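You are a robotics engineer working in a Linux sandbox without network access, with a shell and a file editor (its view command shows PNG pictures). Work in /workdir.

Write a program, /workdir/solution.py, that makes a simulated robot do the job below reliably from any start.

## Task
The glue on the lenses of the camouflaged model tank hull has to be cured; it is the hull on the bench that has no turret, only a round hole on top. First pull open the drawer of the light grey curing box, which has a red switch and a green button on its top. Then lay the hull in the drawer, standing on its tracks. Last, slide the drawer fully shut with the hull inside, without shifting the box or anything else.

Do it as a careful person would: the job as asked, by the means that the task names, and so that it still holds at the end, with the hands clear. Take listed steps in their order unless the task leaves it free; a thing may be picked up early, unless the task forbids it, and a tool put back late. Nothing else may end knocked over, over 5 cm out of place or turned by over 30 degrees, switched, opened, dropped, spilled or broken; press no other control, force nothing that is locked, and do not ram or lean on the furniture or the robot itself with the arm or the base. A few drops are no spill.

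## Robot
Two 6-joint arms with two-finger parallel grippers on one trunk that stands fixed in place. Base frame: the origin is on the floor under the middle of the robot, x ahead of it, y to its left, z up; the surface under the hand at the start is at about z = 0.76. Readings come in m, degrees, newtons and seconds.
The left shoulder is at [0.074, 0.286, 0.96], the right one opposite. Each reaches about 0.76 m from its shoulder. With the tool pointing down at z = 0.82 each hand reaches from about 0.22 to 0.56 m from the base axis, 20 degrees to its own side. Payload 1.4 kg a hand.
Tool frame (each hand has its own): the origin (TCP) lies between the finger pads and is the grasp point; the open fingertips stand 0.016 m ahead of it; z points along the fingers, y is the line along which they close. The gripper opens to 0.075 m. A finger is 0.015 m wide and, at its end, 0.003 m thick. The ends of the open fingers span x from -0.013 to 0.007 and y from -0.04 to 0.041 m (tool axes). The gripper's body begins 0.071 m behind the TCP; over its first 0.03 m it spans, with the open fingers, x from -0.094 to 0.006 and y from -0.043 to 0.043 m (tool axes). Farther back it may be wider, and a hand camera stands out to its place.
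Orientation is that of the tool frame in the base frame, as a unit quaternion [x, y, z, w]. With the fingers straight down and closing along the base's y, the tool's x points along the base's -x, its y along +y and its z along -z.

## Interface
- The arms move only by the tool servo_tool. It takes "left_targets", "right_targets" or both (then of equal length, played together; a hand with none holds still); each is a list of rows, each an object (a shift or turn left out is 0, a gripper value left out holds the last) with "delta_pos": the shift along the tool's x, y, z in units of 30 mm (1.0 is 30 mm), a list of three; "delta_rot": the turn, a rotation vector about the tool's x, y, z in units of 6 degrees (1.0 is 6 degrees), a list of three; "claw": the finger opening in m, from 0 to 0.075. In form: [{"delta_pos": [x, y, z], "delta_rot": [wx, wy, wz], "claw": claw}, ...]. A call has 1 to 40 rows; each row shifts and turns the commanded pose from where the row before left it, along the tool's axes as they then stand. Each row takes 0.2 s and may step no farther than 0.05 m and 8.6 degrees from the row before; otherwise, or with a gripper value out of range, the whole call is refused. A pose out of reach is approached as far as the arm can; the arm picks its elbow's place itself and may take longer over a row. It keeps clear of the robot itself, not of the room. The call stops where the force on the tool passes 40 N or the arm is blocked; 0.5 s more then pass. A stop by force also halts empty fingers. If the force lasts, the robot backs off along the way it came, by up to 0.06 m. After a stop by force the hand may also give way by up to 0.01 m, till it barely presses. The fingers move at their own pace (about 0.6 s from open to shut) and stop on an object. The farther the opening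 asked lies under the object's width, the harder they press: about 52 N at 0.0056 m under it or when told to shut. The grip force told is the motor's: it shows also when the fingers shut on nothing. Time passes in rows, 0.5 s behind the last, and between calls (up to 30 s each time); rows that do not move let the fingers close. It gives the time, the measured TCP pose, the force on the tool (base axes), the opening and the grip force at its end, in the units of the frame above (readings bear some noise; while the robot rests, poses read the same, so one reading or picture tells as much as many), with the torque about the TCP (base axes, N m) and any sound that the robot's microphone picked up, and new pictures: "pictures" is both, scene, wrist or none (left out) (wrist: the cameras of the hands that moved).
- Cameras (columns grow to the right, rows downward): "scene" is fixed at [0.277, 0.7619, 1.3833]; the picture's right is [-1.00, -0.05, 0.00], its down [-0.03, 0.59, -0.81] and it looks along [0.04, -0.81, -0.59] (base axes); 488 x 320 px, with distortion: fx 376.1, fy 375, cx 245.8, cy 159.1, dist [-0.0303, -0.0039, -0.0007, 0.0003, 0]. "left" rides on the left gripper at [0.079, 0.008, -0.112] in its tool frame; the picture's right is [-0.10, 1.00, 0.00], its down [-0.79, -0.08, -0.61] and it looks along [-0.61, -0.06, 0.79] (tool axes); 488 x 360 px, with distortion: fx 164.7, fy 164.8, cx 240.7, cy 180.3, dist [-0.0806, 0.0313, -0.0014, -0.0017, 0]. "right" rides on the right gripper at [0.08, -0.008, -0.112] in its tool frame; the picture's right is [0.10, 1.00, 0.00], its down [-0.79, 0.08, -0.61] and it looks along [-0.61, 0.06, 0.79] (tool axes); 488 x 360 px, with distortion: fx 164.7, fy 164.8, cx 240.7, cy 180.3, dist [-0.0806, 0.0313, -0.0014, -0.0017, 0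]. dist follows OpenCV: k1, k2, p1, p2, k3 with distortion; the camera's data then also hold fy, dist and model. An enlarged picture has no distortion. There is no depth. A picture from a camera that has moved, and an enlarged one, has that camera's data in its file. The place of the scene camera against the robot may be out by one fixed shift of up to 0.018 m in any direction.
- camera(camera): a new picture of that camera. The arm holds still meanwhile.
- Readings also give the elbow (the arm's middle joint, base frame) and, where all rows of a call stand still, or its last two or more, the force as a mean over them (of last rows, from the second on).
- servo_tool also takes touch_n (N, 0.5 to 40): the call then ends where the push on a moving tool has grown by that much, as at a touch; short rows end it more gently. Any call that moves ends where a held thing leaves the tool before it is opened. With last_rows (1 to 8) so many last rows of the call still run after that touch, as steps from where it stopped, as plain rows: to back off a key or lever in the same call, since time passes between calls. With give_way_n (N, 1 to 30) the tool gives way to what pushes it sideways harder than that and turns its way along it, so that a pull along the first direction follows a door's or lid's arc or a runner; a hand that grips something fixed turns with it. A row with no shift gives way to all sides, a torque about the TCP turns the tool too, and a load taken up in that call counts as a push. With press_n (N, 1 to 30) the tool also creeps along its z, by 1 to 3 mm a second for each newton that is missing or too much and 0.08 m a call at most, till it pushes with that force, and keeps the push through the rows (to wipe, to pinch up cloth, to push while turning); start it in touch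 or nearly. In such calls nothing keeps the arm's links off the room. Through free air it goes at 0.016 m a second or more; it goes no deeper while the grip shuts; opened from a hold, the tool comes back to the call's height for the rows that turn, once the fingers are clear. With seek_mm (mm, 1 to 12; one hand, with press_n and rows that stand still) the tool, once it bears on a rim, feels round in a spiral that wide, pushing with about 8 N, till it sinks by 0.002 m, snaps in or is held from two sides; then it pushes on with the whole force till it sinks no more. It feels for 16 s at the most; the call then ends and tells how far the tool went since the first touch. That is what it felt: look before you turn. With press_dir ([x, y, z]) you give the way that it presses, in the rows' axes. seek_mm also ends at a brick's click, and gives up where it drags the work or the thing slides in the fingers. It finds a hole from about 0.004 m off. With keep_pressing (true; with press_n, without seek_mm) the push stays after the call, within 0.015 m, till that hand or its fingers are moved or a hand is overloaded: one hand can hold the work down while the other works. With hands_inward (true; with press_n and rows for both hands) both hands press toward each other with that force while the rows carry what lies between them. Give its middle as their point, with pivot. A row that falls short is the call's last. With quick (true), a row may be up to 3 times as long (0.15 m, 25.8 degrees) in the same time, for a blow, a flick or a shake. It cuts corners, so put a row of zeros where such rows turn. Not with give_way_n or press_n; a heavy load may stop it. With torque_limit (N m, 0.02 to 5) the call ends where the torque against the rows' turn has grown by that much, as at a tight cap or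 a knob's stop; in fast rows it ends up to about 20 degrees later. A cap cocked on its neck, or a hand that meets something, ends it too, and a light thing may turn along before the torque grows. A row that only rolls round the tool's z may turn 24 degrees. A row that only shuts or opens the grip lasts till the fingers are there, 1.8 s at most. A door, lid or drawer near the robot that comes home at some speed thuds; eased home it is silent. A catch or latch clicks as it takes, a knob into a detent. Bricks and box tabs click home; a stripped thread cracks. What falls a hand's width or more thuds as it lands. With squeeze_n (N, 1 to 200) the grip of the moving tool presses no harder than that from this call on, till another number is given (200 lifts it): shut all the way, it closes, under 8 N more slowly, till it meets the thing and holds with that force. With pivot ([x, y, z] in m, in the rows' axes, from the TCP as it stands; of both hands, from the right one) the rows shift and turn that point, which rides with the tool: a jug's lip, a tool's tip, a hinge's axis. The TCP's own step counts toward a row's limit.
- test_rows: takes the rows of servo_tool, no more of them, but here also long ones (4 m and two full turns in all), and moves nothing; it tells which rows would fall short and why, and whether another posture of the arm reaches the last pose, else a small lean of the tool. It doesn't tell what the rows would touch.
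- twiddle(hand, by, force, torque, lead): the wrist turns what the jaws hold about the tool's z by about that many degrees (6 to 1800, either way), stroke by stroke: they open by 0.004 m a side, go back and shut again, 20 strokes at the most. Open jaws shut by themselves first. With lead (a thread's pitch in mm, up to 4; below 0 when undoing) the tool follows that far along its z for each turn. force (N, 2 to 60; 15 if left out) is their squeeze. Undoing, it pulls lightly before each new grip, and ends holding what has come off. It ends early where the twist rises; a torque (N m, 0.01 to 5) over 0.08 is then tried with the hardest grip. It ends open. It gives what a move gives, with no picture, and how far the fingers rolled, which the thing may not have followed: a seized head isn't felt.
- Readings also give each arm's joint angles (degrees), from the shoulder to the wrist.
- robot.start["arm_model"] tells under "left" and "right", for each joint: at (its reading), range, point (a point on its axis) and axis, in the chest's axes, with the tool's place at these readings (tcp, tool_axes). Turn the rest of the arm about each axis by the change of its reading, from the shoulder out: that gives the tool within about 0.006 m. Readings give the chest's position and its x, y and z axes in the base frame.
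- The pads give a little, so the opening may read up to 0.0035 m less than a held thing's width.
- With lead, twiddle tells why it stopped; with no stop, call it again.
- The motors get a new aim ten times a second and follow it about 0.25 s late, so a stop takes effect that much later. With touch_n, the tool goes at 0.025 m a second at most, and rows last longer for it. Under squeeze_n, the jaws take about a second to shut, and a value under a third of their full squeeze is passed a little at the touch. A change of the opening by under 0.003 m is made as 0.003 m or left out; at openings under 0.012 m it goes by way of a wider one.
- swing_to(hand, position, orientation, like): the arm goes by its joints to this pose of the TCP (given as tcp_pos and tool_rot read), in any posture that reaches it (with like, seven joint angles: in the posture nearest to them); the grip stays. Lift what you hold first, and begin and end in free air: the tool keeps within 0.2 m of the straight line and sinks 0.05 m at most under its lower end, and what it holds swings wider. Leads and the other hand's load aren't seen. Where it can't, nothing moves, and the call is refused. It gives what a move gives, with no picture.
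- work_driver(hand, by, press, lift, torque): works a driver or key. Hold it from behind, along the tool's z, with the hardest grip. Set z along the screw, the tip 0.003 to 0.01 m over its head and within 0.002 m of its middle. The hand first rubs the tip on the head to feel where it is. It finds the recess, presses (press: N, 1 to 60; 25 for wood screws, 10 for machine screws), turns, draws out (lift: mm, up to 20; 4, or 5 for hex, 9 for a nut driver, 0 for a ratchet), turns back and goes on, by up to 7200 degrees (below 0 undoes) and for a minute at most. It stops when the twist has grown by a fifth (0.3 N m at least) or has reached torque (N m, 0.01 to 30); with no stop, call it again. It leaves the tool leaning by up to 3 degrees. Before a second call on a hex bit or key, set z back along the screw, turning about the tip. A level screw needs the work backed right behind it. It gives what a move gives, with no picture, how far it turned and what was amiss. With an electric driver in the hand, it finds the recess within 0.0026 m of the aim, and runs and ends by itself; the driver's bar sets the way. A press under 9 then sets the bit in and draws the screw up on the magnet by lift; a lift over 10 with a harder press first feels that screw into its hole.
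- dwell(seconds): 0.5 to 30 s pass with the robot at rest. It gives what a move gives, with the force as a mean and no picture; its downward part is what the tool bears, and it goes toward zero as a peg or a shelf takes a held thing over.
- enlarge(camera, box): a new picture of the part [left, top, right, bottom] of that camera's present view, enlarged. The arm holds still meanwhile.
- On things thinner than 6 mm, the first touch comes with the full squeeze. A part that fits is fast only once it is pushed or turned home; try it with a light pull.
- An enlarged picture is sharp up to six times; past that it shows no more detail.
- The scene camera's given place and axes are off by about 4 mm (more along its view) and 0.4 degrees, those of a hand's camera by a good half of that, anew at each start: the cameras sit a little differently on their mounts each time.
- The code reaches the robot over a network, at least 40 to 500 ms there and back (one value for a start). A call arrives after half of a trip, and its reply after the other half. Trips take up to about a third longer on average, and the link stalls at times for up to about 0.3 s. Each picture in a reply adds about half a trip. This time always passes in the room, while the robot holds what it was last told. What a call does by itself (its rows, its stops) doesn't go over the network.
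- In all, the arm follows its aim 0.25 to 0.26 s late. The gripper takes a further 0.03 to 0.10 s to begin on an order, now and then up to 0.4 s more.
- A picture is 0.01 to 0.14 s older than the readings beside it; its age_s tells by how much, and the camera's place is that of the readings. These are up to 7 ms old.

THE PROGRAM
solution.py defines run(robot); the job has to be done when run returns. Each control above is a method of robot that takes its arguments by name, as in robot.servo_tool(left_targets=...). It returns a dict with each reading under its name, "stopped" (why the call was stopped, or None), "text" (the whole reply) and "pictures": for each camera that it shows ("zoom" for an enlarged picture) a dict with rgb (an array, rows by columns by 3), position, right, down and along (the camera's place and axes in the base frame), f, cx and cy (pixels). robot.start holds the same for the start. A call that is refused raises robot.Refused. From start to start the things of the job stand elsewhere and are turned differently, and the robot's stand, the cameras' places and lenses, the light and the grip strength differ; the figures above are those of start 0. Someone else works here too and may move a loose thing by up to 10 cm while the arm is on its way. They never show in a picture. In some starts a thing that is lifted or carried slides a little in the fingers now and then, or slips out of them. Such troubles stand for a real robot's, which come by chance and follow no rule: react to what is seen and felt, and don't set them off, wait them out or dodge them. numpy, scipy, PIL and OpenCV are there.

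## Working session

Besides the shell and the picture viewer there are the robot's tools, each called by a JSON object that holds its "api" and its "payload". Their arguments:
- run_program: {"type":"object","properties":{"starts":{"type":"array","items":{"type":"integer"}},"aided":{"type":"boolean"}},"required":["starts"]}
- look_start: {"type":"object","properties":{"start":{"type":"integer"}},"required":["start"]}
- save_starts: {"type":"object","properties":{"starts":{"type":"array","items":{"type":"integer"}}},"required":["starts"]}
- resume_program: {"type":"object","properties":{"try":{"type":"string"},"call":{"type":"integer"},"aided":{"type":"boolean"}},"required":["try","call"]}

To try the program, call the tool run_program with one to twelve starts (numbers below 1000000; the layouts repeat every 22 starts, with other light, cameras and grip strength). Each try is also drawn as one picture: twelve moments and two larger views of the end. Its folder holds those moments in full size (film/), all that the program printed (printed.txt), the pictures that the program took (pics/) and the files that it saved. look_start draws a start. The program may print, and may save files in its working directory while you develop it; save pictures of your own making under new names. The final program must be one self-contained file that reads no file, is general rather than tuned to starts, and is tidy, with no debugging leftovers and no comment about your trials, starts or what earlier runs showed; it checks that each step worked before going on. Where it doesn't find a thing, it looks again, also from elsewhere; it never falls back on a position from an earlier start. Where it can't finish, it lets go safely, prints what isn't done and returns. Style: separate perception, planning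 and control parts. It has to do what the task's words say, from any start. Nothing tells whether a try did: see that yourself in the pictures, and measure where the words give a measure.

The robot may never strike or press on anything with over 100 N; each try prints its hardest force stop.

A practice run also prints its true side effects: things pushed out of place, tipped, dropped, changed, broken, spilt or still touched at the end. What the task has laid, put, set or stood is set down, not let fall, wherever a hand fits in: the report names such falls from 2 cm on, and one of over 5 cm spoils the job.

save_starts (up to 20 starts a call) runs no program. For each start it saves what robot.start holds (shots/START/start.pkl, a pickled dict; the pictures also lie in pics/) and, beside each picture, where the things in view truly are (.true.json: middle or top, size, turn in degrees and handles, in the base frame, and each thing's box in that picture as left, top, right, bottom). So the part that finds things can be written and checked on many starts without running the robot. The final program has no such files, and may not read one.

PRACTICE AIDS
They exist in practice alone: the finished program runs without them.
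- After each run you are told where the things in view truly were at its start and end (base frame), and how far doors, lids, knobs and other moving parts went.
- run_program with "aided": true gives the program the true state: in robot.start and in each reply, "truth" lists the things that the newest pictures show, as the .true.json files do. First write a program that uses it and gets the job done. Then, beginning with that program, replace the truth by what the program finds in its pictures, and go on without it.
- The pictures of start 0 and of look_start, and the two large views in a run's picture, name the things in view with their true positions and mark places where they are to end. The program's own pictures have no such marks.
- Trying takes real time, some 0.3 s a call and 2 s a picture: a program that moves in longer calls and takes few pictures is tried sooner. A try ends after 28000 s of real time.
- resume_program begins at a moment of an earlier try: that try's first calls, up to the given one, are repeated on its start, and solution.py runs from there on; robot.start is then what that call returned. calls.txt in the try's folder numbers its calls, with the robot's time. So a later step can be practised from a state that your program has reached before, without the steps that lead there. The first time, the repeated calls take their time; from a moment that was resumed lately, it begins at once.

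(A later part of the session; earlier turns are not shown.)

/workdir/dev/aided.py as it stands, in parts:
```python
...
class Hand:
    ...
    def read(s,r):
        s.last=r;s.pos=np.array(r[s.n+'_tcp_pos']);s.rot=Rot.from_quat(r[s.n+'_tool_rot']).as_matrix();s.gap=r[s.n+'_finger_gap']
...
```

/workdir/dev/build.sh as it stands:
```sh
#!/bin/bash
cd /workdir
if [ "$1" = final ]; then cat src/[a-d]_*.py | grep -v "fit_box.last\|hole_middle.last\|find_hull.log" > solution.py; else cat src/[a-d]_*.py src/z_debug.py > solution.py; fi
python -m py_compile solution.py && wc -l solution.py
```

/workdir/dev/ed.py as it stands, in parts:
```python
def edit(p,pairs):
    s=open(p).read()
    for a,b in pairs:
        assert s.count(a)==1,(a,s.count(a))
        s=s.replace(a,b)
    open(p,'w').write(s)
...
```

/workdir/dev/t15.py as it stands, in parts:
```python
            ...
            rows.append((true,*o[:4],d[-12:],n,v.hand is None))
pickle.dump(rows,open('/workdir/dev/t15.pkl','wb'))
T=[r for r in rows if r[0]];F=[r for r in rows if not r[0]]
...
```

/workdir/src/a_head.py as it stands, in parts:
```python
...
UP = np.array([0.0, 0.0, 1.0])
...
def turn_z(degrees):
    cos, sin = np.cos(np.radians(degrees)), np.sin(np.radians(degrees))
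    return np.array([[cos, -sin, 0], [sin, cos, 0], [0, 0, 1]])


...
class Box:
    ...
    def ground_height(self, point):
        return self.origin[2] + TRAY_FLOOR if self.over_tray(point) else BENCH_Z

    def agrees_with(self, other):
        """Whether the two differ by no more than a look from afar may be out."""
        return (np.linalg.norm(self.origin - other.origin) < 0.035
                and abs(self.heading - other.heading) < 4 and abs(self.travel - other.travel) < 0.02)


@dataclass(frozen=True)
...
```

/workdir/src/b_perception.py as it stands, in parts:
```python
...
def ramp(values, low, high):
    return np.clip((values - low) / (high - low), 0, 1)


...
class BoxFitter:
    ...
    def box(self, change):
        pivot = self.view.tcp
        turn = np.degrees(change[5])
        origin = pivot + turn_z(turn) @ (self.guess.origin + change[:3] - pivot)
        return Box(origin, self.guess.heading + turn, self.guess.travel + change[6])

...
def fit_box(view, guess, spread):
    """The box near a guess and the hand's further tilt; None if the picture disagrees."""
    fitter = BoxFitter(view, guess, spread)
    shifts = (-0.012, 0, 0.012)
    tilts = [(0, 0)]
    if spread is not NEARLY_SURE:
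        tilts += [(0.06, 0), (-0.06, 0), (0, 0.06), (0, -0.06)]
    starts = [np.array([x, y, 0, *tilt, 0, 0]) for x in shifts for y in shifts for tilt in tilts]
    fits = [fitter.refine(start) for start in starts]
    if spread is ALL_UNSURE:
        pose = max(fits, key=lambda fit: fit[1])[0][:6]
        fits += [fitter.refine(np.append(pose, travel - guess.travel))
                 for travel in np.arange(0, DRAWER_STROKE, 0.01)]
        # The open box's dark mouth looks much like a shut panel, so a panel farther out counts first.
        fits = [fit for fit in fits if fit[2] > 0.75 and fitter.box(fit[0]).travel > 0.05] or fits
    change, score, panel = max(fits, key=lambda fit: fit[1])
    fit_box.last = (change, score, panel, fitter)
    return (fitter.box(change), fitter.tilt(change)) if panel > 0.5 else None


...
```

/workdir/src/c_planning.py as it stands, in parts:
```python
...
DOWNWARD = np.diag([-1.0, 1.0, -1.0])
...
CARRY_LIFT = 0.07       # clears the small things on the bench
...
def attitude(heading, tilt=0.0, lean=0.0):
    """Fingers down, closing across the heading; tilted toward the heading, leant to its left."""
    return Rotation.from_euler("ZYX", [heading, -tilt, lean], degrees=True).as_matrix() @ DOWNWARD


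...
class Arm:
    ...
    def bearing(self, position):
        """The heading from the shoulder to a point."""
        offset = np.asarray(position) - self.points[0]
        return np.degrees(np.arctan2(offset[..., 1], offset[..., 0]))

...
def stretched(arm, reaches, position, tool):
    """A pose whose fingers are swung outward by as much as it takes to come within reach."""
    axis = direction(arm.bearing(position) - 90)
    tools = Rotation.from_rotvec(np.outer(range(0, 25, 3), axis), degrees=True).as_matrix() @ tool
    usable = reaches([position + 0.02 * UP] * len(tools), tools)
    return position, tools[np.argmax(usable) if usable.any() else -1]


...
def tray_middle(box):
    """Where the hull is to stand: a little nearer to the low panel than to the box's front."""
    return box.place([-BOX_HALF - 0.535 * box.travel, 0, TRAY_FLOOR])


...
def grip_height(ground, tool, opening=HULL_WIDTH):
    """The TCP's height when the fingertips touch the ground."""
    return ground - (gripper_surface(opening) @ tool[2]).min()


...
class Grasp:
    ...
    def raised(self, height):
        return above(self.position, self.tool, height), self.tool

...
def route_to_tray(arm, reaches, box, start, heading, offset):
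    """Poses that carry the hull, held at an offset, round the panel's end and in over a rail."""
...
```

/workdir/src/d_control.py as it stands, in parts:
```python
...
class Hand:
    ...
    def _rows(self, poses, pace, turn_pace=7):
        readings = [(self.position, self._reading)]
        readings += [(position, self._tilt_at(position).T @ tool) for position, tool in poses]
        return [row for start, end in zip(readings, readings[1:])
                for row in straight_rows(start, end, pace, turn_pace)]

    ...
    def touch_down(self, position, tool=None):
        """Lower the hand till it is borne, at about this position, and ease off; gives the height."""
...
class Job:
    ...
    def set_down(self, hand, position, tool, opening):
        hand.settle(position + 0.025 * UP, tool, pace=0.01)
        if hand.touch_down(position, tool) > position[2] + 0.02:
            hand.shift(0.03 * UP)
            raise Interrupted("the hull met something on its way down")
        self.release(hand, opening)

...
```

```bash
cd /workdir && sed -n 330,400p src/b_perception.py && cat src/c_planning.py
```

```text
    for outline in outlines:
        if cv2.pointPolygonTest(cv2.convexHull(outline), (len(dark) / 2, len(dark) / 2), False) > 0:
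            (column, row), sizes, _ = cv2.minAreaRect(outline)
            sizes = np.array(sizes) * chart.cell / (2 * HOLE_RADIUS)
            hole_middle.last = sizes
            if sizes.min() > 0.5 and sizes.max() < 1.6:
                return chart.points[0, 0] + chart.cell * np.array([row, column, 0])
    return None


def find_hull(view, middle, half, slopes=(0,)):
    """The hull within a square whose middle is at the height of its deck; else None.

    It is told from other things by the dark round hole in its khaki deck.
    """
    chart = BenchMap(view, middle, half, 0.002)
    disc, disc_seen = chart.mean_over(chart.light, 0, 0.8 * HOLE_RADIUS)
    ring, _ = chart.mean_over(chart.light, 1.3 * HOLE_RADIUS, 2 * HOLE_RADIUS)
    paint, _ = chart.mean_over(khaki(chart), 1.3 * HOLE_RADIUS, 2 * HOLE_RADIUS)
    contrast = (ring - disc) * (paint > 0.5) * (disc_seen > 0.8)
    peaks = np.argwhere((contrast > 0.8) & (contrast == cv2.dilate(contrast, np.ones((15, 15)))))
    fits = []
    find_hull.log = []
    for peak in sorted(map(tuple, peaks), key=lambda peak: -contrast[peak])[:6]:
        hole_middle.last = None
        hole = hole_middle(view, chart.points[peak])
        if hole is not None:
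            fits.append(fit_hull(view, hole, slopes))
        find_hull.log.append((chart.points[peak], contrast[peak], hole_middle.last, None if hole is None else fits[-1][1]))
    hull, match = max(fits, key=lambda fit: fit[1], default=(None, 0))
    return hull if match > 0.55 else None


def see_hull(view, box, near):
    """The hull near a point: on the bench, in the tray, or propped on one of the tray's rails."""
    hull = None
    for half in (0.16, 0.08):
        deck = np.append(near[:2], box.ground_height(near) + HULL_HEIGHT)
        by_rail = box.over_tray(near, HULL_LENGTH / 2) and abs(box.local(near)[1]) > 0.04
        hull = find_hull(view, deck, half, (0, -12, 12, -24, 24) if by_rail else (0,)) or hull
        if hull is None:
            break
        near = hull.top
    return hull


class FreeRoom:
    """The bare bench round a point: dark things are in the way, coloured sheets better avoided."""

    def __init__(self, view, middle):
        self.middle = middle
        self._chart = chart = BenchMap(view, middle, 0.16, 0.002)
        bare = chart.seen & (chart.light > -0.7)
        self._clearance = chart.cell * cv2.distanceTransform(bare.astype(np.uint8), cv2.DIST_L2, 5)
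        self._litter = ramp(np.ptp(chart.colour, axis=2), 0.5, 0.8)

    def _cells(self, points):
        cells = np.rint((points - self._chart.points[0, 0]) / self._chart.cell).astype(int)
        return cells[..., 0], cells[..., 1]

    def clearance(self, points):
        return self._clearance[self._cells(points)]

    def litter(self, points):
        return self._litter[self._cells(points)]


# ---------------------------------------------------------------------------------------------
# Planning
# ---------------------------------------------------------------------------------------------

ROW_SHIFT, ROW_TURN = 0.03, 6.0     # the units of a row, in metres and degrees
DOWNWARD = np.diag([-1.0, 1.0, -1.0])
CAMERA_IN_TOOL = np.array([0.079, 0.0, -0.112])
CLEAR_SIGHT = 12        # degrees from the fingers' axis to the middle of the unobstructed picture
CRUISE_Z = BENCH_Z + BOX_TOP + 0.025
CARRY_LIFT = 0.07       # clears the small things on the bench
ENTRY_LIFT = 0.045      # clears the rails of the drawer's tray
STAGING_TILTS = (26, 13, 0)     # a tilt stretches the left arm's reach toward the drawer
TAKING_HEADING = 75     # from the box's heading: the middle of the right wrist's easy range
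HANDLE_LEAN = -12       # keeps the gripper off the box's front


def attitude(heading, tilt=0.0, lean=0.0):
    """Fingers down, closing across the heading; tilted toward the heading, leant to its left."""
    return Rotation.from_euler("ZYX", [heading, -tilt, lean], degrees=True).as_matrix() @ DOWNWARD


def attitude_angles(tool):
    return Rotation.from_matrix(tool @ DOWNWARD).as_euler("ZYX", degrees=True) * [1, -1, 1]


class Arm:
    """One arm's kinematics, to tell which poses it reaches."""

    def __init__(self, start, side):
        model = start["arm_model"][side]
        chest, axes = np.array(start["chest position"]), np.array(start["chest axes"])
        limits = np.radians(np.array(model["range"]) - np.array(model["at"])[:, None])
        moves = limits[:, 1] > limits[:, 0]
        self.limits = limits[moves] + np.radians([3, -3])
        self.points = chest + np.array(model["point"])[moves] @ axes
        self.axes = np.array(model["axis"])[moves] @ axes
        self.axes /= np.linalg.norm(self.axes, axis=1, keepdims=True)
        self.tcp = chest + np.array(model["tcp"]) @ axes
        self.tool = Rotation.from_matrix((np.array(model["tool_axes"]) @ axes).T)

    def bearing(self, position):
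        """The heading from the shoulder to a point."""
        offset = np.asarray(position) - self.points[0]
        return np.degrees(np.arctan2(offset[..., 1], offset[..., 0]))

    def _forward(self, joints):
        turn, shift = Rotation.identity(len(joints)), np.zeros((len(joints), 3))
        points, axes = [], []
        for point, axis, angles in zip(self.points, self.axes, joints.T):
            points.append(turn.apply(point) + shift)
            axes.append(turn.apply(axis))
            turn = turn * Rotation.from_rotvec(np.outer(angles, axis))
            shift = points[-1] - turn.apply(point)
        tcp = turn.apply(self.tcp) + shift
        columns = [np.hstack([np.cross(axis, tcp - point), 0.2 * axis])
                   for point, axis in zip(points, axes)]
        return tcp, turn * self.tool, np.stack(columns, 2)

    def reaches(self, positions, tools):
        """For each pose, whether the joints can take it."""
        positions, tools = np.array(positions), Rotation.from_matrix(np.array(tools))
        joints = np.zeros((len(positions), len(self.axes)))
        joints[:, 0] = np.radians(self.bearing(positions) - self.bearing(self.tcp)) * self.axes[0, 2]
        joints[:, -1] = self.limits[-1].mean()
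        for _ in range(30):
            tcp, tool, slope = self._forward(joints)
            miss = np.hstack([positions - tcp, 0.2 * (tools * tool.inv()).as_rotvec()])
            across = slope.transpose(0, 2, 1)
            step = np.linalg.solve(across @ slope + 1e-4 * np.eye(len(self.axes)),
                                   across @ miss[..., None])[..., 0]
            step /= np.maximum(1, np.abs(step).max(1, keepdims=True) / 0.3)
            joints = np.clip(joints + step, *self.limits.T)
        return np.linalg.norm(miss, axis=1) < 0.001


def stretched(arm, reaches, position, tool):
    """A pose whose fingers are swung outward by as much as it takes to come within reach."""
    axis = direction(arm.bearing(position) - 90)
    tools = Rotation.from_rotvec(np.outer(range(0, 25, 3), axis), degrees=True).as_matrix() @ tool
    usable = reaches([position + 0.02 * UP] * len(tools), tools)
    return position, tools[np.argmax(usable) if usable.any() else -1]


def straight_rows(start, end, pace, turn_pace):
    """The rows that lead from one pose to another, by pace metres and turn_pace degrees at most."""
    angles = attitude_angles(start[1])
    shift, turn = end[0] - start[0], attitude_angles(end[1]) - angles
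    count = int(max(np.linalg.norm(shift) / pace, np.linalg.norm(turn) / turn_pace)) + 1
    tools = [attitude(*(angles + turn * step / count)) for step in range(count + 1)]
    rows = []
    for before, after in zip(tools, tools[1:]):
        rotation = Rotation.from_matrix(before.T @ after).as_rotvec(degrees=True)
        rows.append({"delta_pos": (before.T @ shift / count / ROW_SHIFT).tolist(),
                     "delta_rot": (rotation / ROW_TURN).tolist()})
    return rows


def look_pose(target, heading, slant, distance):
    """The hand's pose from which its camera sees a target, slant degrees from straight above."""
    sight = np.sin(np.radians(slant)) * direction(heading) - np.cos(np.radians(slant)) * UP
    tool = attitude(heading, slant - CLEAR_SIGHT)
    return target - distance * sight - tool @ CAMERA_IN_TOOL, tool


def bench_point(arm, heading, distance):
    return np.append(arm.points[0][:2], BENCH_Z) + distance * direction(heading)


def rest_pose(arm):
    heading = 10 * np.sign(arm.points[0][1])
    return bench_point(arm, heading, 0.28) + 0.22 * UP, attitude(heading, 15)


def search_poses(arm):
    """Poses that between them show the bench on this arm's side."""
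    for distance, slant in ((0.33, 27), (0.58, 48)):
        for heading in (0, -30, 30):
            yield look_pose(bench_point(arm, heading, distance), heading, slant, 0.4)


def box_look_poses(arm, box):
    """Poses that show the box's top and the drawer's panel together."""
    target = box.place([-BOX_HALF - 0.3 * box.travel, 0, 0.07])
    from_side = abs(arm.bearing(target) - box.heading) > 30
    heading = arm.bearing(target) if from_side else box.heading
    slant, distance = (55, 0.45) if from_side else (43 + 30 * box.travel, 0.28 + 0.7 * box.travel)
    for farther, steeper in ((0, 0), (0.05, 6)):
        yield look_pose(target, heading, slant - steeper, distance + farther)


def tray_middle(box):
    """Where the hull is to stand: a little nearer to the low panel than to the box's front."""
    return box.place([-BOX_HALF - 0.535 * box.travel, 0, TRAY_FLOOR])


def tray_heading(box, heading):
    """The heading across the tray to which the right hand turns most easily from its own."""
    return nearest_heading(box.heading + 90, heading + 45)


def stands_in_tray(box, hull):
    corners = hull.top + hull_footprint() @ turn_z(hull.axis).T
    return box.over_tray(corners, 0.002)


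def box_clearance(box, points):
    """How far the nearest of some points is from the box, its panel, its handle and its rails."""
    front, face = -BOX_HALF - box.travel, PANEL_X[0] - box.travel
    solids = [(-BOX_HALF, BOX_HALF, 0, BOX_HALF, BOX_TOP),
              (face, front, 0, PANEL_HALF, PANEL_Z[1]),
              (HANDLE[0] - box.travel - 0.005, face, 0, HANDLE_HALF, HANDLE[2] + 0.005),
              (front, -BOX_HALF, TRAY_HALF, TRAY_HALF + 0.005, RAIL_TOP)]
    local = box.local(points)
    local[..., 1] = np.abs(local[..., 1])
    gaps = [np.linalg.norm(local - np.clip(local, [near, inner, -1], [far, outer, top]), axis=-1)
            for near, far, inner, outer, top in solids]
    return np.min(gaps, axis=(0, -1))


def gripper_surface(opening):
    """Points on the outside of the gripper and its camera, in the tool's frame."""
    finger = np.linspace(np.linspace(*FINGERTIP, 5), np.linspace(*FINGER_ROOT, 5), 9).reshape(-1, 3)
    finger[:, 1] += opening / 2
    body = cuboid(np.linspace(-0.094, 0, 5), (-0.043, 0, 0.043), (-0.071,))
    camera = cuboid((0.06, 0.1), (-0.025, 0.025), (-0.095,))
    return np.vstack([finger, finger * [1, -1, 1], body, camera])


def grip_height(ground, tool, opening=HULL_WIDTH):
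    """The TCP's height when the fingertips touch the ground."""
    return ground - (gripper_surface(opening) @ tool[2]).min()


def above(point, tool, height):
    """The place at a height over a point from which it lies midway between the fingers."""
    back = UP - tool[:, 1] * tool[2, 1]
    return point + back * height / back[2]


@dataclass(frozen=True)
class Grasp:
    position: np.ndarray
    tool: np.ndarray
    opening: float
    tilt: float
    hover: float        # raised by this much, the fingertips clear the hull
    style: tuple

    def raised(self, height):
        return above(self.position, self.tool, height), self.tool

    def corrected(self, before, now):
        """The same grasp after a second look at the hull; None if the two looks differ much."""
        shift, turn = (now.top - before.top) * [1, 1, 0], nearest_heading(now.axis - before.axis, 0)
        if np.linalg.norm(shift) > 0.012 or abs(turn) > 10:
            return None
        position = before.top + shift + turn_z(turn) @ (self.position - before.top)
        return replace(self, position=position, tool=turn_z(turn) @ self.tool)


def rank_grasps(box, hull, heading, tilts, failed):
    """Grasps across the hull that keep clear of the box, the plainest first, failed styles last.

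    tilts gives a merit for each tilt that may be used.
    """
    first = nearest_heading(hull.axis, heading)
    headings = (first, first - 180 * np.sign(first - heading))
    rated = []
    for style in product((0, 1), (0, -0.016, 0.016, -0.028, 0.028, -0.038, 0.038), (0, -6, 6, -12, 12)):
        flipped, along, lean = style
        middle = hull.top + along * direction(headings[flipped]) - HULL_HEIGHT / 2 * UP
        ground = box.ground_height(middle)
        hover = hull.top[2] - ground + 0.014 + 0.0007 * abs(hull.slope)
        plainness = -0.001 * flipped - 0.12 * abs(along) - 0.0004 * abs(lean)
        for tilt, opening in product(tilts, (FINGERS_OPEN, 0.066)):
            tool = attitude(headings[flipped], tilt, lean)
            position = above(middle, tool, grip_height(ground, tool, opening) - middle[2])
            clear = box_clearance(box, position + gripper_surface(opening) @ tool.T)
            merit = min(clear, 0.015) + plainness + tilts[tilt] + 0.3 * opening
            if clear > 0.003:
                grasp = Grasp(position, tool, opening, tilt, hover, style)
                rated.append((merit - 0.006 * failed.count(style), grasp))
    return [grasp for _, grasp in sorted(rated, key=lambda pair: -pair[0])]


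def route_to_tray(arm, reaches, box, start, heading, offset):
    """Poses that carry the hull, held at an offset, round the panel's end and in over a rail."""
    across = tray_heading(box, heading)
    grip = grip_height(0, DOWNWARD)
    points = [(tray_middle(box) + (grip + ENTRY_LIFT - TRAY_FLOOR) * UP, across)]
    if not box.over_tray(start):
        x, y, _ = box.local(start)
        lane = np.sign(y) * (PANEL_HALF + np.hypot(HULL_LENGTH, HULL_WIDTH) / 2 + 0.02)
        corner = box.place([x, y if abs(y) > abs(lane) else lane, grip + CARRY_LIFT - 0.01])
        entry = box.place([box.local(tray_middle(box))[0], lane, grip + ENTRY_LIFT + 0.005])
        points = [(corner, heading), (entry, across)] + points
    return [stretched(arm, reaches, point - turn_z(turned) @ offset, attitude(turned))
            for point, turned in points]


def staging_area(arm, box):
    """The middle of the bench's part beside the open drawer, on this arm's side."""
    side = np.sign(box.local(arm.points[0])[1])
    beside = box.place([PANEL_X[0] - box.travel - 0.034, side * (PANEL_HALF + 0.07), 0])
    return np.append(beside[:2], BENCH_Z)


@dataclass(frozen=True)
class Spot:
    position: np.ndarray
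    heading: float
    merit: float


def choose_spot(reaches, box, room, bearing, tilt):
    """Where a hand with this tilt can set the hull down with room for both grippers; else None."""
    steps = np.arange(-0.07, 0.0701, 0.007)
    places = room.middle + cuboid(steps, steps, (0,))
    tips = cuboid((-0.008, 0.008), (-FINGERS_OPEN / 2, FINGERS_OPEN / 2), (0,))
    footprint = np.vstack([hull_footprint(12, 6), tips])
    spots = []
    for heading in bearing + np.arange(-60, 61, 12):
        giving = attitude(heading, tilt)
        taking = attitude(nearest_heading(heading, box.heading + TAKING_HEADING))
        tcps = places + grip_height(0, giving) * UP
        covered = places[:, None] + footprint @ turn_z(heading).T
        grippers = [tcps[:, None] + gripper_surface(FINGERS_OPEN) @ t.T for t in (giving, taking)]
        clear = np.minimum(room.clearance(covered).min(1),
                           box_clearance(box, np.concatenate([covered, *grippers], 1)) - 0.008)
        merits = (np.minimum(clear, 0.025) - 0.02 * room.litter(covered).mean(1)
                  - 0.15 * np.linalg.norm(places - room.middle, axis=1))
        spots += [Spot(tcp, heading, merit) for tcp, merit in zip(tcps, merits)]
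    spots.sort(key=lambda spot: -spot.merit)
    for first in range(0, 1000, 200):
        batch = spots[first:first + 200]
        usable = reaches([spot.position + (CARRY_LIFT + 0.02) * UP for spot in batch],
                         [attitude(spot.heading, tilt) for spot in batch])
        if usable.any():
            return batch[np.argmax(usable)]
    return None
```

```bash
cd /workdir && cat src/d_control.py
```

```text
# ---------------------------------------------------------------------------------------------
# Control
# ---------------------------------------------------------------------------------------------

class Interrupted(Exception):
    """A step went amiss; it may be tried again."""


class Unfinished(Exception):
    """The job cannot go on."""


class Hand:
    """One arm with its gripper and camera.

    The joints are soft, so every move is reckoned from the measured pose.  They also read a
    little askew, so each hand keeps its own tilt and its own idea of where the box is.
    """

    def __init__(self, robot, side):
        self.robot, self.side = robot, side
        self.arm = Arm(robot.start, side)
        self._targets = f"{side}_targets"
        self.box = None
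        self.load = np.zeros(3)     # the held hull's middle from the TCP, in the hand's level axes
        self.failed_grasps = []
        self._skew = np.eye(3)
        self._note(robot.start)

    def _note(self, reply):
        self.position = np.array(reply[f"{self.side}_tcp_pos"])
        self.gap = reply[f"{self.side}_finger_gap"]
        self.borne = reply[f"{self.side}_ft_force"][2] > 12
        self.clicked = "click" in reply["text"]
        self._reading = Rotation.from_quat(reply[f"{self.side}_tool_rot"]).as_matrix()

    def _tilt_at(self, position):
        facing = turn_z(self.arm.bearing(position))
        return facing @ self._skew @ facing.T

    @property
    def tilt(self):
        return self._tilt_at(self.position)

    @property
    def attitude(self):
        return self.tilt @ self._reading

    @property
    def heading(self):
        return attitude_angles(self.attitude)[0]

    @property
    def holds_hull(self):
        return abs(self.gap - HULL_WIDTH) < 0.006

    def reaches(self, positions, tools):
        return self.arm.reaches(positions, [self._tilt_at(position).T @ tool
                                            for position, tool in zip(positions, tools)])

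    def stretched(self, position, tool):
        return stretched(self.arm, self.reaches, position, tool)

    def first_in_reach(self, grasps):
        """The first of some grasps that the arm can come down to from above; else None."""
        for first in range(0, len(grasps), 50):
            batch = grasps[first:first + 50]
            hovers = [grasp.raised(grasp.hover + 0.015) for grasp in batch]
            for grasp in compress(batch, self.reaches(*zip(*hovers))):
                lower_and_nearer = grasp.position * [0.98, 0.98, 1] - 0.012 * UP
                rows = self._rows([self.stretched(*grasp.raised(CARRY_LIFT + 0.01)),
                                   grasp.raised(grasp.hover), (lower_and_nearer, grasp.tool)], 0.1, 15)
                if "fall short" not in self.robot.test_rows(**{self._targets: rows})["text"]:
                    return grasp
        return None

    def look(self):
        return View(self.robot.camera(camera=self.side)["pictures"][self.side], self)

    def sight_box(self, view, guess, spread=NEARLY_SURE):
        """Learn the box's place and this hand's tilt from a view; False if the box isn't there."""
        fit = fit_box(view, guess, spread)
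        if fit is not None:
            self.box, tilt = fit
            facing = turn_z(self.arm.bearing(self.position))
            self._skew = facing.T @ tilt @ facing @ self._skew
        return fit is not None

    def note_load(self, hull):
        if hull is not None:
            self.load[0] = (hull.top - self.position) @ direction(self.heading)

    def _rows(self, poses, pace, turn_pace=7):
        readings = [(self.position, self._reading)]
        readings += [(position, self._tilt_at(position).T @ tool) for position, tool in poses]
        return [row for start, end in zip(readings, readings[1:])
                for row in straight_rows(start, end, pace, turn_pace)]

    def _play(self, rows, **options):
        for first in range(0, len(rows), 40):
            reply = self.robot.servo_tool(**{self._targets: rows[first:first + 40]}, **options)
            self._note(reply)
            if reply["stopped"]:
                raise Interrupted(f"the {self.side} hand stopped: {reply['stopped']}")

    def move(self, position, tool=None, pace=0.03, slack=0.035):
        """Go straight to a pose, pace metres a row; it is an error to end over slack from it."""
        if tool is None:
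            tool = self._tilt_at(position) @ self._reading
        self._play(self._rows([(position, tool)], pace))
        if np.linalg.norm(position - self.position) > slack:
            raise Interrupted(f"the {self.side} hand fell short of its aim")

    def shift(self, offset, pace=0.008):
        """Shift by an offset; gives how far the hand got along it."""
        before = self.position
        self.move(before + offset, pace=pace, slack=np.inf)
        return (self.position - before) @ offset / np.linalg.norm(offset)

    def settle(self, position, tool, pace=0.015):
        """Go to a pose and take out the joints' lag, but do not push on against a thing."""
        miss = np.inf
        for _ in range(4):
            self.move(position, tool, pace)
            before, miss = miss, np.linalg.norm(position - self.position)
            if miss < 0.0025:
                return
            if miss > max(0.012, 0.7 * before):
                raise Interrupted(f"something is in the {self.side} hand's way")

    def rise(self):
        for _ in range(3):
            if self.position[2] < CRUISE_Z - 0.015:
                self.shift((CRUISE_Z - self.position[2]) * UP, pace=0.015)

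    def fly(self, position, tool):
        """Go to a pose by way of a height that clears the box."""
        self.rise()
        self.move(position, tool)

    def grip(self, opening, **options):
        if abs(self.gap - opening) > 0.002:
            self._play([{"claw": opening}], **options)

    def wait(self):
        self._note(self.robot.dwell(seconds=1.0))

    def touch_down(self, position, tool=None):
        """Lower the hand till it is borne, at about this position, and ease off; gives the height."""
        aim = position - 0.005 * UP
        self.move(aim, tool, pace=0.005, slack=np.inf)
        pressed, sunk = self.position[2] - aim[2], np.inf
        for _ in range(8):
            if self.borne or sunk < 0.002:
                height = self.position[2]
                self.shift(max(pressed, 0.002) * UP)
                return height
            sunk = self.shift(-0.005 * UP)
            pressed += 0.005 - sunk
        raise Interrupted(f"nothing bore the {self.side} hand")


class Job:
    """The steps of the job, each checked and tried again if it failed."""

    TRIES = 3
    HULL_MOVES = 14
    PULL = DRAWER_STROKE - 0.002
    OPEN_ENOUGH = 0.13
    SHUT_WITHIN = 0.003
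    HANDLE_OPENING = 0.028

    def __init__(self, robot):
        self.robot = robot
        self.left, self.right = Hand(robot, "left"), Hand(robot, "right")
        self.carrier = None
        self.spots = None       # for each tilt, where the left hand can set the hull down

    # Making way, and finding things

    def rest(self, hand):
        position, tool = rest_pose(hand.arm)
        if np.linalg.norm(position - hand.position) > 0.03:
            hand.fly(position, tool)

    def make_way_for(self, hand):
        self.rest(self.left if hand is self.right else self.right)

    def view_from(self, hand, pose):
        self.make_way_for(hand)
        hand.fly(*pose)
        hand.grip(FINGERS_OPEN)
        return hand.look()

    def views(self, hands):
        """Pictures of the bench, from the fixed camera and then from the hands."""
        yield View(self.robot.camera(camera="scene")["pictures"]["scene"])
        for hand in hands:
            for position, tool in search_poses(hand.arm):
                if hand.reaches([position], [tool])[0]:
                    yield self.view_from(hand, (position, tool))

    def study_box(self, hand, guess, spread):
        """Look the box over with one hand's camera; False if it is not near the guess."""
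        for position, tool in box_look_poses(hand.arm, guess):
            if hand.reaches([position], [tool])[0]:
                view = self.view_from(hand, (position, tool))
                seen = replace(find_box(view) or guess, travel=guess.travel)
                if hand.sight_box(view, seen, spread):
                    return True
        return False

    def locate_box(self):
        hand = self.right
        for guess in chain([hand.box], map(find_box, self.views((self.right, self.left)))):
            if guess is not None and self.study_box(hand, guess, ALL_UNSURE):
                if abs(hand.box.travel - guess.travel) > 0.05:
                    self.study_box(hand, hand.box, ALL_UNSURE)
                return hand.box
        raise Unfinished("the curing box was not found")

    def study_hull(self, hand, near):
        """The hull as a hand sees it from above a point; None if it is not there."""
        if hand is self.left and self.spots is None:
            self.study_staging_area()
        for slant, distance in ((30, 0.25), (40, 0.3), (52, 0.36)):
            position, tool = look_pose(near, hand.arm.bearing(near), slant, distance)
            if hand.reaches([position], [tool])[0]:
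                hull = see_hull(self.view_from(hand, (position, tool)), hand.box, near)
                if hull is not None:
                    return hull
        return None

    def locate_hull(self, expected):
        """The hand that can take the hull, and the hull as that hand sees it."""
        bench = np.array([0.5, 0.0, BENCH_Z + HULL_HEIGHT])
        searched = (find_hull(view, bench, 0.7) for view in self.views((self.left, self.right)))
        for guess in filter(None, chain([expected], searched)):
            tool = attitude(self.right.arm.bearing(guess.top) + 60)
            near_right = self.right.reaches([guess.top], [tool])[0]
            for hand in (self.right, self.left) if near_right else (self.left,):
                hull = self.study_hull(hand, guess.top)
                if hull is None:
                    break
                if self.grasp_for(hand, hull) or stands_in_tray(hand.box, hull):
                    return hand, hull
        raise Unfinished("the hull was not found upright and within reach")

    def study_staging_area(self):
        hand = self.left
        if not self.study_box(hand, self.right.box, POSE_UNSURE):
            hand.box = self.right.box
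        middle = staging_area(hand.arm, hand.box)
        view = self.view_from(hand, look_pose(middle, hand.arm.bearing(middle), 34, 0.3))
        room, bearing = FreeRoom(view, middle), hand.arm.bearing(middle)
        spots = {tilt: choose_spot(hand.reaches, hand.box, room, bearing, tilt)
                 for tilt in STAGING_TILTS}
        self.spots = {tilt: spot for tilt, spot in spots.items() if spot is not None}

    # The drawer

    def handle_attitude(self):
        return attitude(self.right.box.heading + 90, 0, HANDLE_LEAN)

    def take_handle(self):
        hand = self.right
        hand.fly(hand.box.handle + 0.02 * hand.box.outward + 0.1 * UP, self.handle_attitude())
        hand.grip(self.HANDLE_OPENING)
        for _ in range(self.TRIES):
            expected = hand.box.handle
            hand.settle(expected + 0.01 * hand.box.outward + 0.05 * UP, self.handle_attitude())
            if not hand.sight_box(hand.look(), hand.box):
                raise Interrupted("the drawer is not where it was seen")
            if np.linalg.norm(hand.box.handle - expected) < 0.012:
                break
        hand.move(hand.box.handle + 0.025 * UP, self.handle_attitude(), pace=0.008)
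        hand.settle(hand.box.handle, self.handle_attitude(), pace=0.008)
        hand.grip(0.0, squeeze_n=8)
        if not 0.004 < hand.gap < 0.014:
            raise Interrupted("the fingers missed the handle")
        # Loosely caged, the bar can neither be twisted nor tip the box.
        hand.grip(0.014)

    def pull_drawer(self):
        hand, box = self.right, self.right.box
        start = hand.position
        for _ in range(6):
            missing = self.PULL - hand.box.travel
            if missing < 0.003:
                break
            stroke = min(missing, 0.05)
            lag = stroke - hand.shift(stroke * box.outward)
            hand.box = replace(box, travel=box.travel + (hand.position - start) @ box.outward)
            if lag > 0.028:
                raise Interrupted("the drawer does not follow")
        hand.shift(-0.006 * box.outward)

    def leave_handle(self):
        hand = self.right
        hand.grip(self.HANDLE_OPENING)
        if hand.position[2] < CRUISE_Z - 0.015:
            hand.shift(0.015 * hand.box.outward + (CRUISE_Z - hand.position[2]) * UP, pace=0.015)

    def drawer_is_open(self):
        known, seen = self.right.box, self.locate_box()
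        if seen.travel < self.OPEN_ENOUGH:
            return False
        if known is not None and known.agrees_with(seen):
            self.right.box = known      # it stems from a closer look
        return True

    def open_drawer(self):
        tries = self.TRIES
        while not self.drawer_is_open():
            if tries == 0:
                raise Unfinished("the drawer did not come out far enough")
            tries -= 1
            try:
                self.take_handle()
                self.pull_drawer()
            except Interrupted as trouble:
                print(f"Opening the drawer: {trouble}.")
            self.leave_handle()

    def push_drawer(self):
        """Push the handle home with the shut fingers, and stop as soon as anything resists."""
        hand, box, tool = self.right, self.right.box, self.handle_attitude()
        inward = -box.outward
        home = box.place(HANDLE) + 0.012 * box.outward - 0.003 * UP
        start = home + (box.travel + 0.018) * box.outward
        hand.fly(np.append(start[:2], CRUISE_Z + 0.01), tool)
        hand.grip(0.0, squeeze_n=8)
        hand.settle(start, tool)
        lag = 0.0
        try:
            while not hand.clicked:
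                left_to_go = (home - hand.position) @ inward
                if left_to_go < -0.015 or lag > 0.022:
                    raise Interrupted("its catch was not heard")
                stroke = np.clip(left_to_go - 0.012, 0.004, 0.025)
                before = hand.position
                hand.move(home - (left_to_go - stroke) * inward, tool, pace=stroke / 4)
                lag = max(0.0, lag + stroke - (hand.position - before) @ inward)
            hand.shift(0.003 * inward)
        finally:
            hand.shift((lag + 0.02) * box.outward)

    def shut_drawer(self):
        for _ in range(self.TRIES):
            try:
                self.push_drawer()
            except Interrupted as trouble:
                print(f"Shutting the drawer: {trouble}.")
            if self.locate_box().travel < self.SHUT_WITHIN:
                return
        raise Unfinished("the drawer did not go fully home")

    # The hull

    def grasp_for(self, hand, hull):
        if hand is self.right:
            heading, tilts = hand.box.heading + TAKING_HEADING, {0: 0.0}
        else:
            heading = hand.arm.bearing(hull.top)
            tilts = {tilt: spot.merit + 0.0001 * tilt for tilt, spot in self.spots.items()}
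        return hand.first_in_reach(rank_grasps(hand.box, hull, heading, tilts, hand.failed_grasps))

    def hover_over(self, hand, hull):
        """Bring the open fingers just above the hull, following it if it has been moved."""
        for _ in range(self.TRIES + 1):
            grasp = self.grasp_for(hand, hull)
            if grasp is None:
                raise Interrupted("the hull is out of this hand's reach")
            overhead = hand.stretched(*grasp.raised(CARRY_LIFT + 0.01))
            hand.move(*overhead)
            hand.grip(grasp.opening)
            hand.failed_grasps.append(grasp.style)      # till it has proved good
            hand.settle(*grasp.raised(grasp.hover))
            before, hull = hull, see_hull(hand.look(), hand.box, hull.top)
            grasp = None if hull is None else grasp.corrected(before, hull)
            if grasp is not None and hand.first_in_reach([grasp]):
                return grasp
            hand.failed_grasps.pop()
            if hull is None:
                break
            hand.move(*overhead, pace=0.015)
        raise Interrupted("the hull is not where it was seen")

    def pick(self, hand, hull):
        """Take the hull and lift it; gives the grasp."""
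        grasp = self.hover_over(hand, hull)
        hand.settle(*grasp.raised(grasp.hover - 0.009), pace=0.008)
        height = hand.touch_down(grasp.position, grasp.tool)
        if height > grasp.position[2] + 0.007 + 0.004 * len(hand.failed_grasps):
            raise Interrupted("the fingers met something on their way down")
        hull = see_hull(hand.look(), hand.box, hand.position)
        if hull is None or abs((hull.top - hand.position) @ direction(hand.heading + 90)) > 0.013:
            raise Interrupted("the hull is not between the fingers")
        hand.note_load(hull)
        self.carrier = hand
        hand.grip(0.0, squeeze_n=25)
        if not hand.holds_hull:
            raise Interrupted("the fingers did not take the hull squarely")
        hand.failed_grasps.clear()
        lifted = above(np.append(hand.position[:2], height), grasp.tool, CARRY_LIFT)
        self.carry(hand, *hand.stretched(lifted, grasp.tool), pace=0.012)
        hand.note_load(find_hull(hand.look(), hand.position, 0.05))
        return grasp

    @staticmethod
    def carry(hand, position, tool, pace=0.02):
        hand.move(position, tool, pace)
        if not hand.holds_hull:
            raise Interrupted("the hull slipped")

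    def set_down(self, hand, position, tool, opening):
        hand.settle(position + 0.025 * UP, tool, pace=0.01)
        if hand.touch_down(position, tool) > position[2] + 0.02:
            hand.shift(0.03 * UP)
            raise Interrupted("the hull met something on its way down")
        self.release(hand, opening)

    def release(self, hand, opening):
        hand.grip(opening)
        self.carrier = None
        hand.rise()

    def stage(self, hull):
        """With the left hand, set the hull down where the right hand reaches it."""
        hand = self.left
        tilt = self.pick(hand, hull).tilt
        spot = self.spots[tilt]
        tool = attitude(spot.heading, tilt)
        position = spot.position - turn_z(spot.heading) @ hand.load
        if hand.position[1] > position[1] + 0.15:
            lane = np.array([position[0], hand.position[1] - 0.04, position[2] + CARRY_LIFT])
            self.carry(hand, lane, attitude(hand.arm.bearing(lane), tilt))
        self.carry(hand, position + CARRY_LIFT * UP, tool)
        self.set_down(hand, position, tool, FINGERS_OPEN)

    def lay_in_tray(self, hull):
        """With the right hand, stand the hull across the tray; True if it is then seen there."""
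        hand = self.right
        self.pick(hand, hull)
        for pose in route_to_tray(hand.arm, hand.reaches, hand.box, hand.position, hand.heading, hand.load):
            self.carry(hand, *pose)
        view = hand.look()
        hand.note_load(find_hull(view, hand.position, 0.05))
        view.hide(hand.position + cuboid((-0.07, 0.07), (-0.03, 0.03), (0, 0.02)) @ hand.attitude.T)
        hand.sight_box(view, hand.box)
        heading = tray_heading(hand.box, hand.heading)
        position = tray_middle(hand.box) + grip_height(0, DOWNWARD) * UP - turn_z(heading) @ hand.load
        self.set_down(hand, position, attitude(heading), 0.068)
        view = hand.look()
        hand.sight_box(view, hand.box)
        hull = see_hull(view, hand.box, hand.position)
        return hull is not None and stands_in_tray(hand.box, hull)

    def let_go(self):
        """Set down whatever is still held, on what lies below it."""
        hand = self.carrier
        if hand is None:
            return
        hand.wait()     # fingers that have lost their hold take a moment to shut
        if hand.gap > 0.01:
            ground = hand.box.ground_height(hand.position)
            hand.touch_down(np.append(hand.position[:2], grip_height(ground, hand.attitude) + 0.008))
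        self.release(hand, min(hand.gap + 0.018, FINGERS_OPEN))

    def load_hull(self):
        expected = None
        for _ in range(self.HULL_MOVES):
            hand, hull = self.locate_hull(expected)
            try:
                if hand is self.left:
                    self.stage(hull)
                elif self.grasp_for(hand, hull) is None or self.lay_in_tray(hull):
                    return
            except Interrupted as trouble:
                print(f"Moving the hull: {trouble}.")
                self.let_go()
            below = self.right.box.place(hand.box.local(hand.position))
            expected = Hull(np.append(below[:2], BENCH_Z + HULL_HEIGHT), hand.heading)
            self.open_drawer()
        raise Unfinished("the hull did not get into the drawer")

    def stand_clear(self):
        self.let_go()
        self.rest(self.left)
        self.rest(self.right)


def run(robot):
    job = Job(robot)
    steps = [("open the drawer", job.open_drawer), ("lay the hull in it", job.load_hull),
             ("shut the drawer", job.shut_drawer)]
    try:
        while steps:
            steps[0][1]()
            steps.pop(0)
        print("Done: the hull stands in the shut drawer.")
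    except (Interrupted, Unfinished, robot.Refused) as trouble:
        print(f"Not done: {', '.join(name for name, _ in steps)} ({trouble}).")
    try:
        job.stand_clear()
    except (Interrupted, robot.Refused) as trouble:
        print(f"The hands could not be drawn back ({trouble}).")
```

```bash
cd /workdir && cat src/z_debug.py && cat dev/ed.py && awk 'length>100 {print FILENAME":"FNR": "length": "$0}' src/[a-d]_*.py
cat > dev/unused.py <<'EOF'
import ast, sys, collections
src = open(sys.argv[1]).read()
tree = ast.parse(src)
defs, uses = collections.Counter(), collections.Counter()
for n in ast.walk(tree):
    if isinstance(n, (ast.FunctionDef, ast.ClassDef)): defs[n.name] += 1
    elif isinstance(n, ast.Name):
        (defs if isinstance(n.ctx, ast.Store) else uses)[n.id] += 1
    elif isinstance(n, ast.Attribute):
        (defs if isinstance(n.ctx, ast.Store) else uses)[n.attr] += 1
    elif isinstance(n, ast.alias): defs[(n.asname or n.name)] += 1
print("never used:", [d for d in defs if d not in uses and not d.startswith('__')])
for f in ast.walk(tree):
    if isinstance(f, ast.FunctionDef):
        st = {n.id for n in ast.walk(f) if isinstance(n, ast.Name) and isinstance(n.ctx, ast.Store)} | {a.arg for a in f.args.args}
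        ld = {n.id for n in ast.walk(f) if isinstance(n, ast.Name) and isinstance(n.ctx, ast.Load)}
        un = st - ld - {'_', 'self'}
        if un: print(f.name, "unused locals", un)
EOF
cat src/[a-d]_*.py | grep -v "fit_box.last\|hole_middle.last\|find_hull.log" > /tmp/clean.py; python dev/unused.py /tmp/clean.py
```

```text
# ---- development only ----
import pickle, sys, time as _time
np.set_printoptions(precision=1, suppress=True, linewidth=200)
_LOG = open('log.txt', 'w')
def _log(*a): print(*a, file=_LOG, flush=True)
def _where():
    f = sys._getframe(2); names = []
    while f and len(names) < 4:
        if f.f_code.co_name not in ('wrapped', '_play', '<genexpr>'): names.append(f.f_code.co_name)
        f = f.f_back
    return '<'.join(names)
_state = {'n': 0, 't': 0}
_note0 = Hand._note
def _note(self, r):
    _note0(self, r); self._r = r; _state['t'] = r['time']
Hand._note = _note
_move0 = Hand.move
def wrapped(self, position, tool=None, *a, **k):
    try: return _move0(self, position, tool, *a, **k)
    finally:
        r = self._r
        _log(f"{r['time']:6.1f} {self.side[0]} {self.position*1000} err {(self.position-position)*1000} att {attitude_angles(self.attitude)} F {np.array(r[self.side+'_ft_force'])} gap {self.gap*1000:.1f} {_where()} {r['stopped'] or ''}",
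             [x for x in r['text'].splitlines() if not x.startswith(('left_', 'right_', 'chest', 'time', 'left joints', 'right joints'))] or '')
Hand.move = wrapped
_grip0 = Hand.grip
def _grip(self, o, **k):
    g = self.gap
    try: _grip0(self, o, **k)
    finally:
        if g != self.gap: _log(f"   grip {o} -> {self.gap*1000:.1f} {self._r[self.side+'_finger_force']} {self.position*1000}")
Hand.grip = _grip
_view0 = View.__init__
def _view(self, picture, hand=None):
    _view0(self, picture, hand); _state['n'] += 1; self.n = _state['n']
    pickle.dump((picture, hand and dict(position=hand.position, attitude=hand.attitude, tilt=hand.tilt, gap=hand.gap), hand and hand.box and vars(hand.box)), open(f"v{self.n:02d}.pkl", 'wb'))
View.__init__ = _view
def _wrap(name, show):
    f = globals()[name]
    def wrapped(*a, **k):
        r = f(*a, **k); _log('   ', name, show(r, *a, **k)); return r
    globals()[name] = wrapped
_b = lambda b: b and f"{b.origin*1000} head {b.heading:.1f} travel {b.travel*1000:.1f}"
_wrap('find_box', lambda r, v: f"v{v.n} {_b(r)}")
_wrap('fit_box', lambda r, v, g, s: f"v{v.n} {r and _b(r[0])} tilt {np.degrees(fit_box.last[0][3:5])} score {fit_box.last[1]:.0f} panel {fit_box.last[2]:.2f}")
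_wrap('find_hull', lambda r, v, m, h, s=0: f"v{v.n} {r and (r.top*1000, round(r.axis), r.slope)} " + ' '.join(f"{x[1]:.1f}/{'-' if x[3] is None else '%.2f' % x[3]}" for x in find_hull.log))
_wrap('choose_spot', lambda r, *a: r and f"tilt {a[4]} {r.position*1000} {r.heading:.0f} merit {r.merit*1000:.1f} middle {a[2].middle*1000}")
_first0 = Hand.first_in_reach
def _first(self, grasps):
    g = _first0(self, grasps); _log('    grasp', g and (g.style, g.tilt, g.opening, [x is g for x in grasps].index(True)), 'of', len(grasps)); return g
Hand.first_in_reach = _first
def edit(p,pairs):
    s=open(p).read()
    for a,b in pairs:
        assert s.count(a)==1,(a,s.count(a))
        s=s.replace(a,b)
    open(p,'w').write(s)
def between(p,a,b):
    s=open(p).read(); i=s.index(a); return s[i:s.index(b,i)] if b else s[i:]
A,B,C,D,Z=['/workdir/src/%s.py'%n for n in('a_head','b_perception','c_planning','d_control','z_debug')]
src/a_head.py:37: 101: # A finger's outer side in the tool's frame, y from its pad: two corners at the tip, two at the root.
src/a_head.py:97: 101:                 and abs(self.heading - other.heading) < 4 and abs(self.travel - other.travel) < 0.02)
src/b_perception.py:205: 105:         clear = ramp(outside - inside, 0.1, 0.8) * ramp(-inside, 0.2, 0.7) * (seen[:, :-6] & seen[:, 6:])
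src/b_perception.py:267: 102:         # The open box's dark mouth looks much like a shut panel, so a panel farther out counts first.
src/b_perception.py:327: 104:     level = (np.median(chart.light[radius < 0.7]) + np.median(chart.light[abs(radius - 1.6) < 0.3])) / 2
src/b_perception.py:328: 110:     dark = cv2.morphologyEx((chart.light < level).astype(np.uint8), cv2.MORPH_OPEN, np.ones((7, 7), np.uint8))
src/b_perception.py:358: 123:         find_hull.log.append((chart.points[peak], contrast[peak], hole_middle.last, None if hole is None else fits[-1][1]))
src/c_planning.py:63: 101:         joints[:, 0] = np.radians(self.bearing(positions) - self.bearing(self.tcp)) * self.axes[0, 2]
src/c_planning.py:209: 104:     for style in product((0, 1), (0, -0.016, 0.016, -0.028, 0.028, -0.038, 0.038), (0, -6, 6, -12, 12)):
src/d_control.py:72: 103:                                    grasp.raised(grasp.hover), (lower_and_nearer, grasp.tool)], 0.1, 15)
src/d_control.py:149: 102:         """Lower the hand till it is borne, at about this position, and ease off; gives the height."""
src/d_control.py:445: 108:         for pose in route_to_tray(hand.arm, hand.reaches, hand.box, hand.position, hand.heading, hand.load):
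src/d_control.py:452: 102:         position = tray_middle(hand.box) + grip_height(0, DOWNWARD) * UP - turn_z(heading) @ hand.load
src/d_control.py:467: 101:             hand.touch_down(np.append(hand.position[:2], grip_height(ground, hand.attitude) + 0.008))
never used: ['run', '_']
fit_box unused locals {'score'}
```

```bash
cd /workdir/dev && cat > /tmp/e.py <<'EOF'
import sys; sys.path.insert(0,'/workdir/dev')
from ed import *
edit(A,[
("# A finger's outer side in the tool's frame, y from its pad: two corners at the tip, two at the root.",
 "# The corners of a finger's outer side, in the tool's frame but with y counted from its pad."),
("""        return (np.linalg.norm(self.origin - other.origin) < 0.035
                and abs(self.heading - other.heading) < 4 and abs(self.travel - other.travel) < 0.02)
""","""        return (np.linalg.norm(self.origin - other.origin) < 0.035
                and abs(self.heading - other.heading) < 4
                and abs(self.travel - other.travel) < 0.02)
"""),
])
edit(B,[
("""        clear = ramp(outside - inside, 0.1, 0.8) * ramp(-inside, 0.2, 0.7) * (seen[:, :-6] & seen[:, 6:])
""","""        clear = ramp(outside - inside, 0.1, 0.8) * ramp(-inside, 0.2, 0.7)
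        clear *= seen[:, :-6] & seen[:, 6:]
"""),
("        # The open box's dark mouth looks much like a shut panel, so a panel farther out counts first.",
 "        # The open box's dark mouth looks much like a shut panel, so one farther out counts first."),
("""    change, score, panel = max(fits, key=lambda fit: fit[1])
    fit_box.last = (change, score, panel, fitter)
""","""    change, _, panel = max(fits, key=lambda fit: fit[1])
    fit_box.last = (change, _, panel, fitter)
"""),
("""    level = (np.median(chart.light[radius < 0.7]) + np.median(chart.light[abs(radius - 1.6) < 0.3])) / 2
    dark = cv2.morphologyEx((chart.light < level).astype(np.uint8), cv2.MORPH_OPEN, np.ones((7, 7), np.uint8))
""","""    disc, deck = chart.light[radius < 0.7], chart.light[abs(radius - 1.6) < 0.3]
    dark = (chart.light < (np.median(disc) + np.median(deck)) / 2).astype(np.uint8)
    dark = cv2.morphologyEx(dark, cv2.MORPH_OPEN, np.ones((7, 7), np.uint8))
"""),
])
edit(C,[
("""        joints[:, 0] = np.radians(self.bearing(positions) - self.bearing(self.tcp)) * self.axes[0, 2]
""","""        swing = np.radians(self.bearing(positions) - self.bearing(self.tcp))
        joints[:, 0] = swing * self.axes[0, 2]
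"""),
("""    rated = []
    for style in product((0, 1), (0, -0.016, 0.016, -0.028, 0.028, -0.038, 0.038), (0, -6, 6, -12, 12)):
""","""    rated = []
    for style in product((0, 1), GRASP_OFFSETS, GRASP_LEANS):
"""),
("""HANDLE_LEAN = -12 """, """GRASP_OFFSETS = (0, -0.016, 0.016, -0.028, 0.028, -0.038, 0.038)    # along the hull
GRASP_LEANS = (0, -6, 6, -12, 12)
HANDLE_LEAN = -12 """),
])
edit(D,[
("""                rows = self._rows([self.stretched(*grasp.raised(CARRY_LIFT + 0.01)),
                                   grasp.raised(grasp.hover), (lower_and_nearer, grasp.tool)], 0.1, 15)
""","""                way = [self.stretched(*grasp.raised(CARRY_LIFT + 0.01)), grasp.raised(grasp.hover),
                       (lower_and_nearer, grasp.tool)]
                rows = self._rows(way, pace=0.1, turn_pace=15)
"""),
('''"""Lower the hand till it is borne, at about this position, and ease off; gives the height."""''',
 '''"""Lower the hand till it is borne, near this position, and ease off; gives the height."""'''),
("""        for pose in route_to_tray(hand.arm, hand.reaches, hand.box, hand.position, hand.heading, hand.load):
""","""        for pose in route_to_tray(hand.arm, hand.reaches, hand.box,
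                                  hand.position, hand.heading, hand.load):
"""),
("""        position = tray_middle(hand.box) + grip_height(0, DOWNWARD) * UP - turn_z(heading) @ hand.load
        self.set_down(hand, position, attitude(heading), 0.068)
""","""        middle = tray_middle(hand.box) + grip_height(0, DOWNWARD) * UP
        self.set_down(hand, middle - turn_z(heading) @ hand.load, attitude(heading), 0.068)
"""),
("""            ground = hand.box.ground_height(hand.position)
            hand.touch_down(np.append(hand.position[:2], grip_height(ground, hand.attitude) + 0.008))
""","""            height = grip_height(hand.box.ground_height(hand.position), hand.attitude)
            hand.touch_down(np.append(hand.position[:2], height + 0.008))
"""),
])
EOF
python /tmp/e.py && cd /workdir && dev/build.sh && cat src/[a-d]_*.py | grep -v "fit_box.last\|hole_middle.last\|find_hull.log" > /tmp/clean.py; python dev/unused.py /tmp/clean.py; awk 'length>100 {print FILENAME":"FNR": "length}' /tmp/clean.py
```

```text
1352 solution.py
never used: ['run', '_']
```

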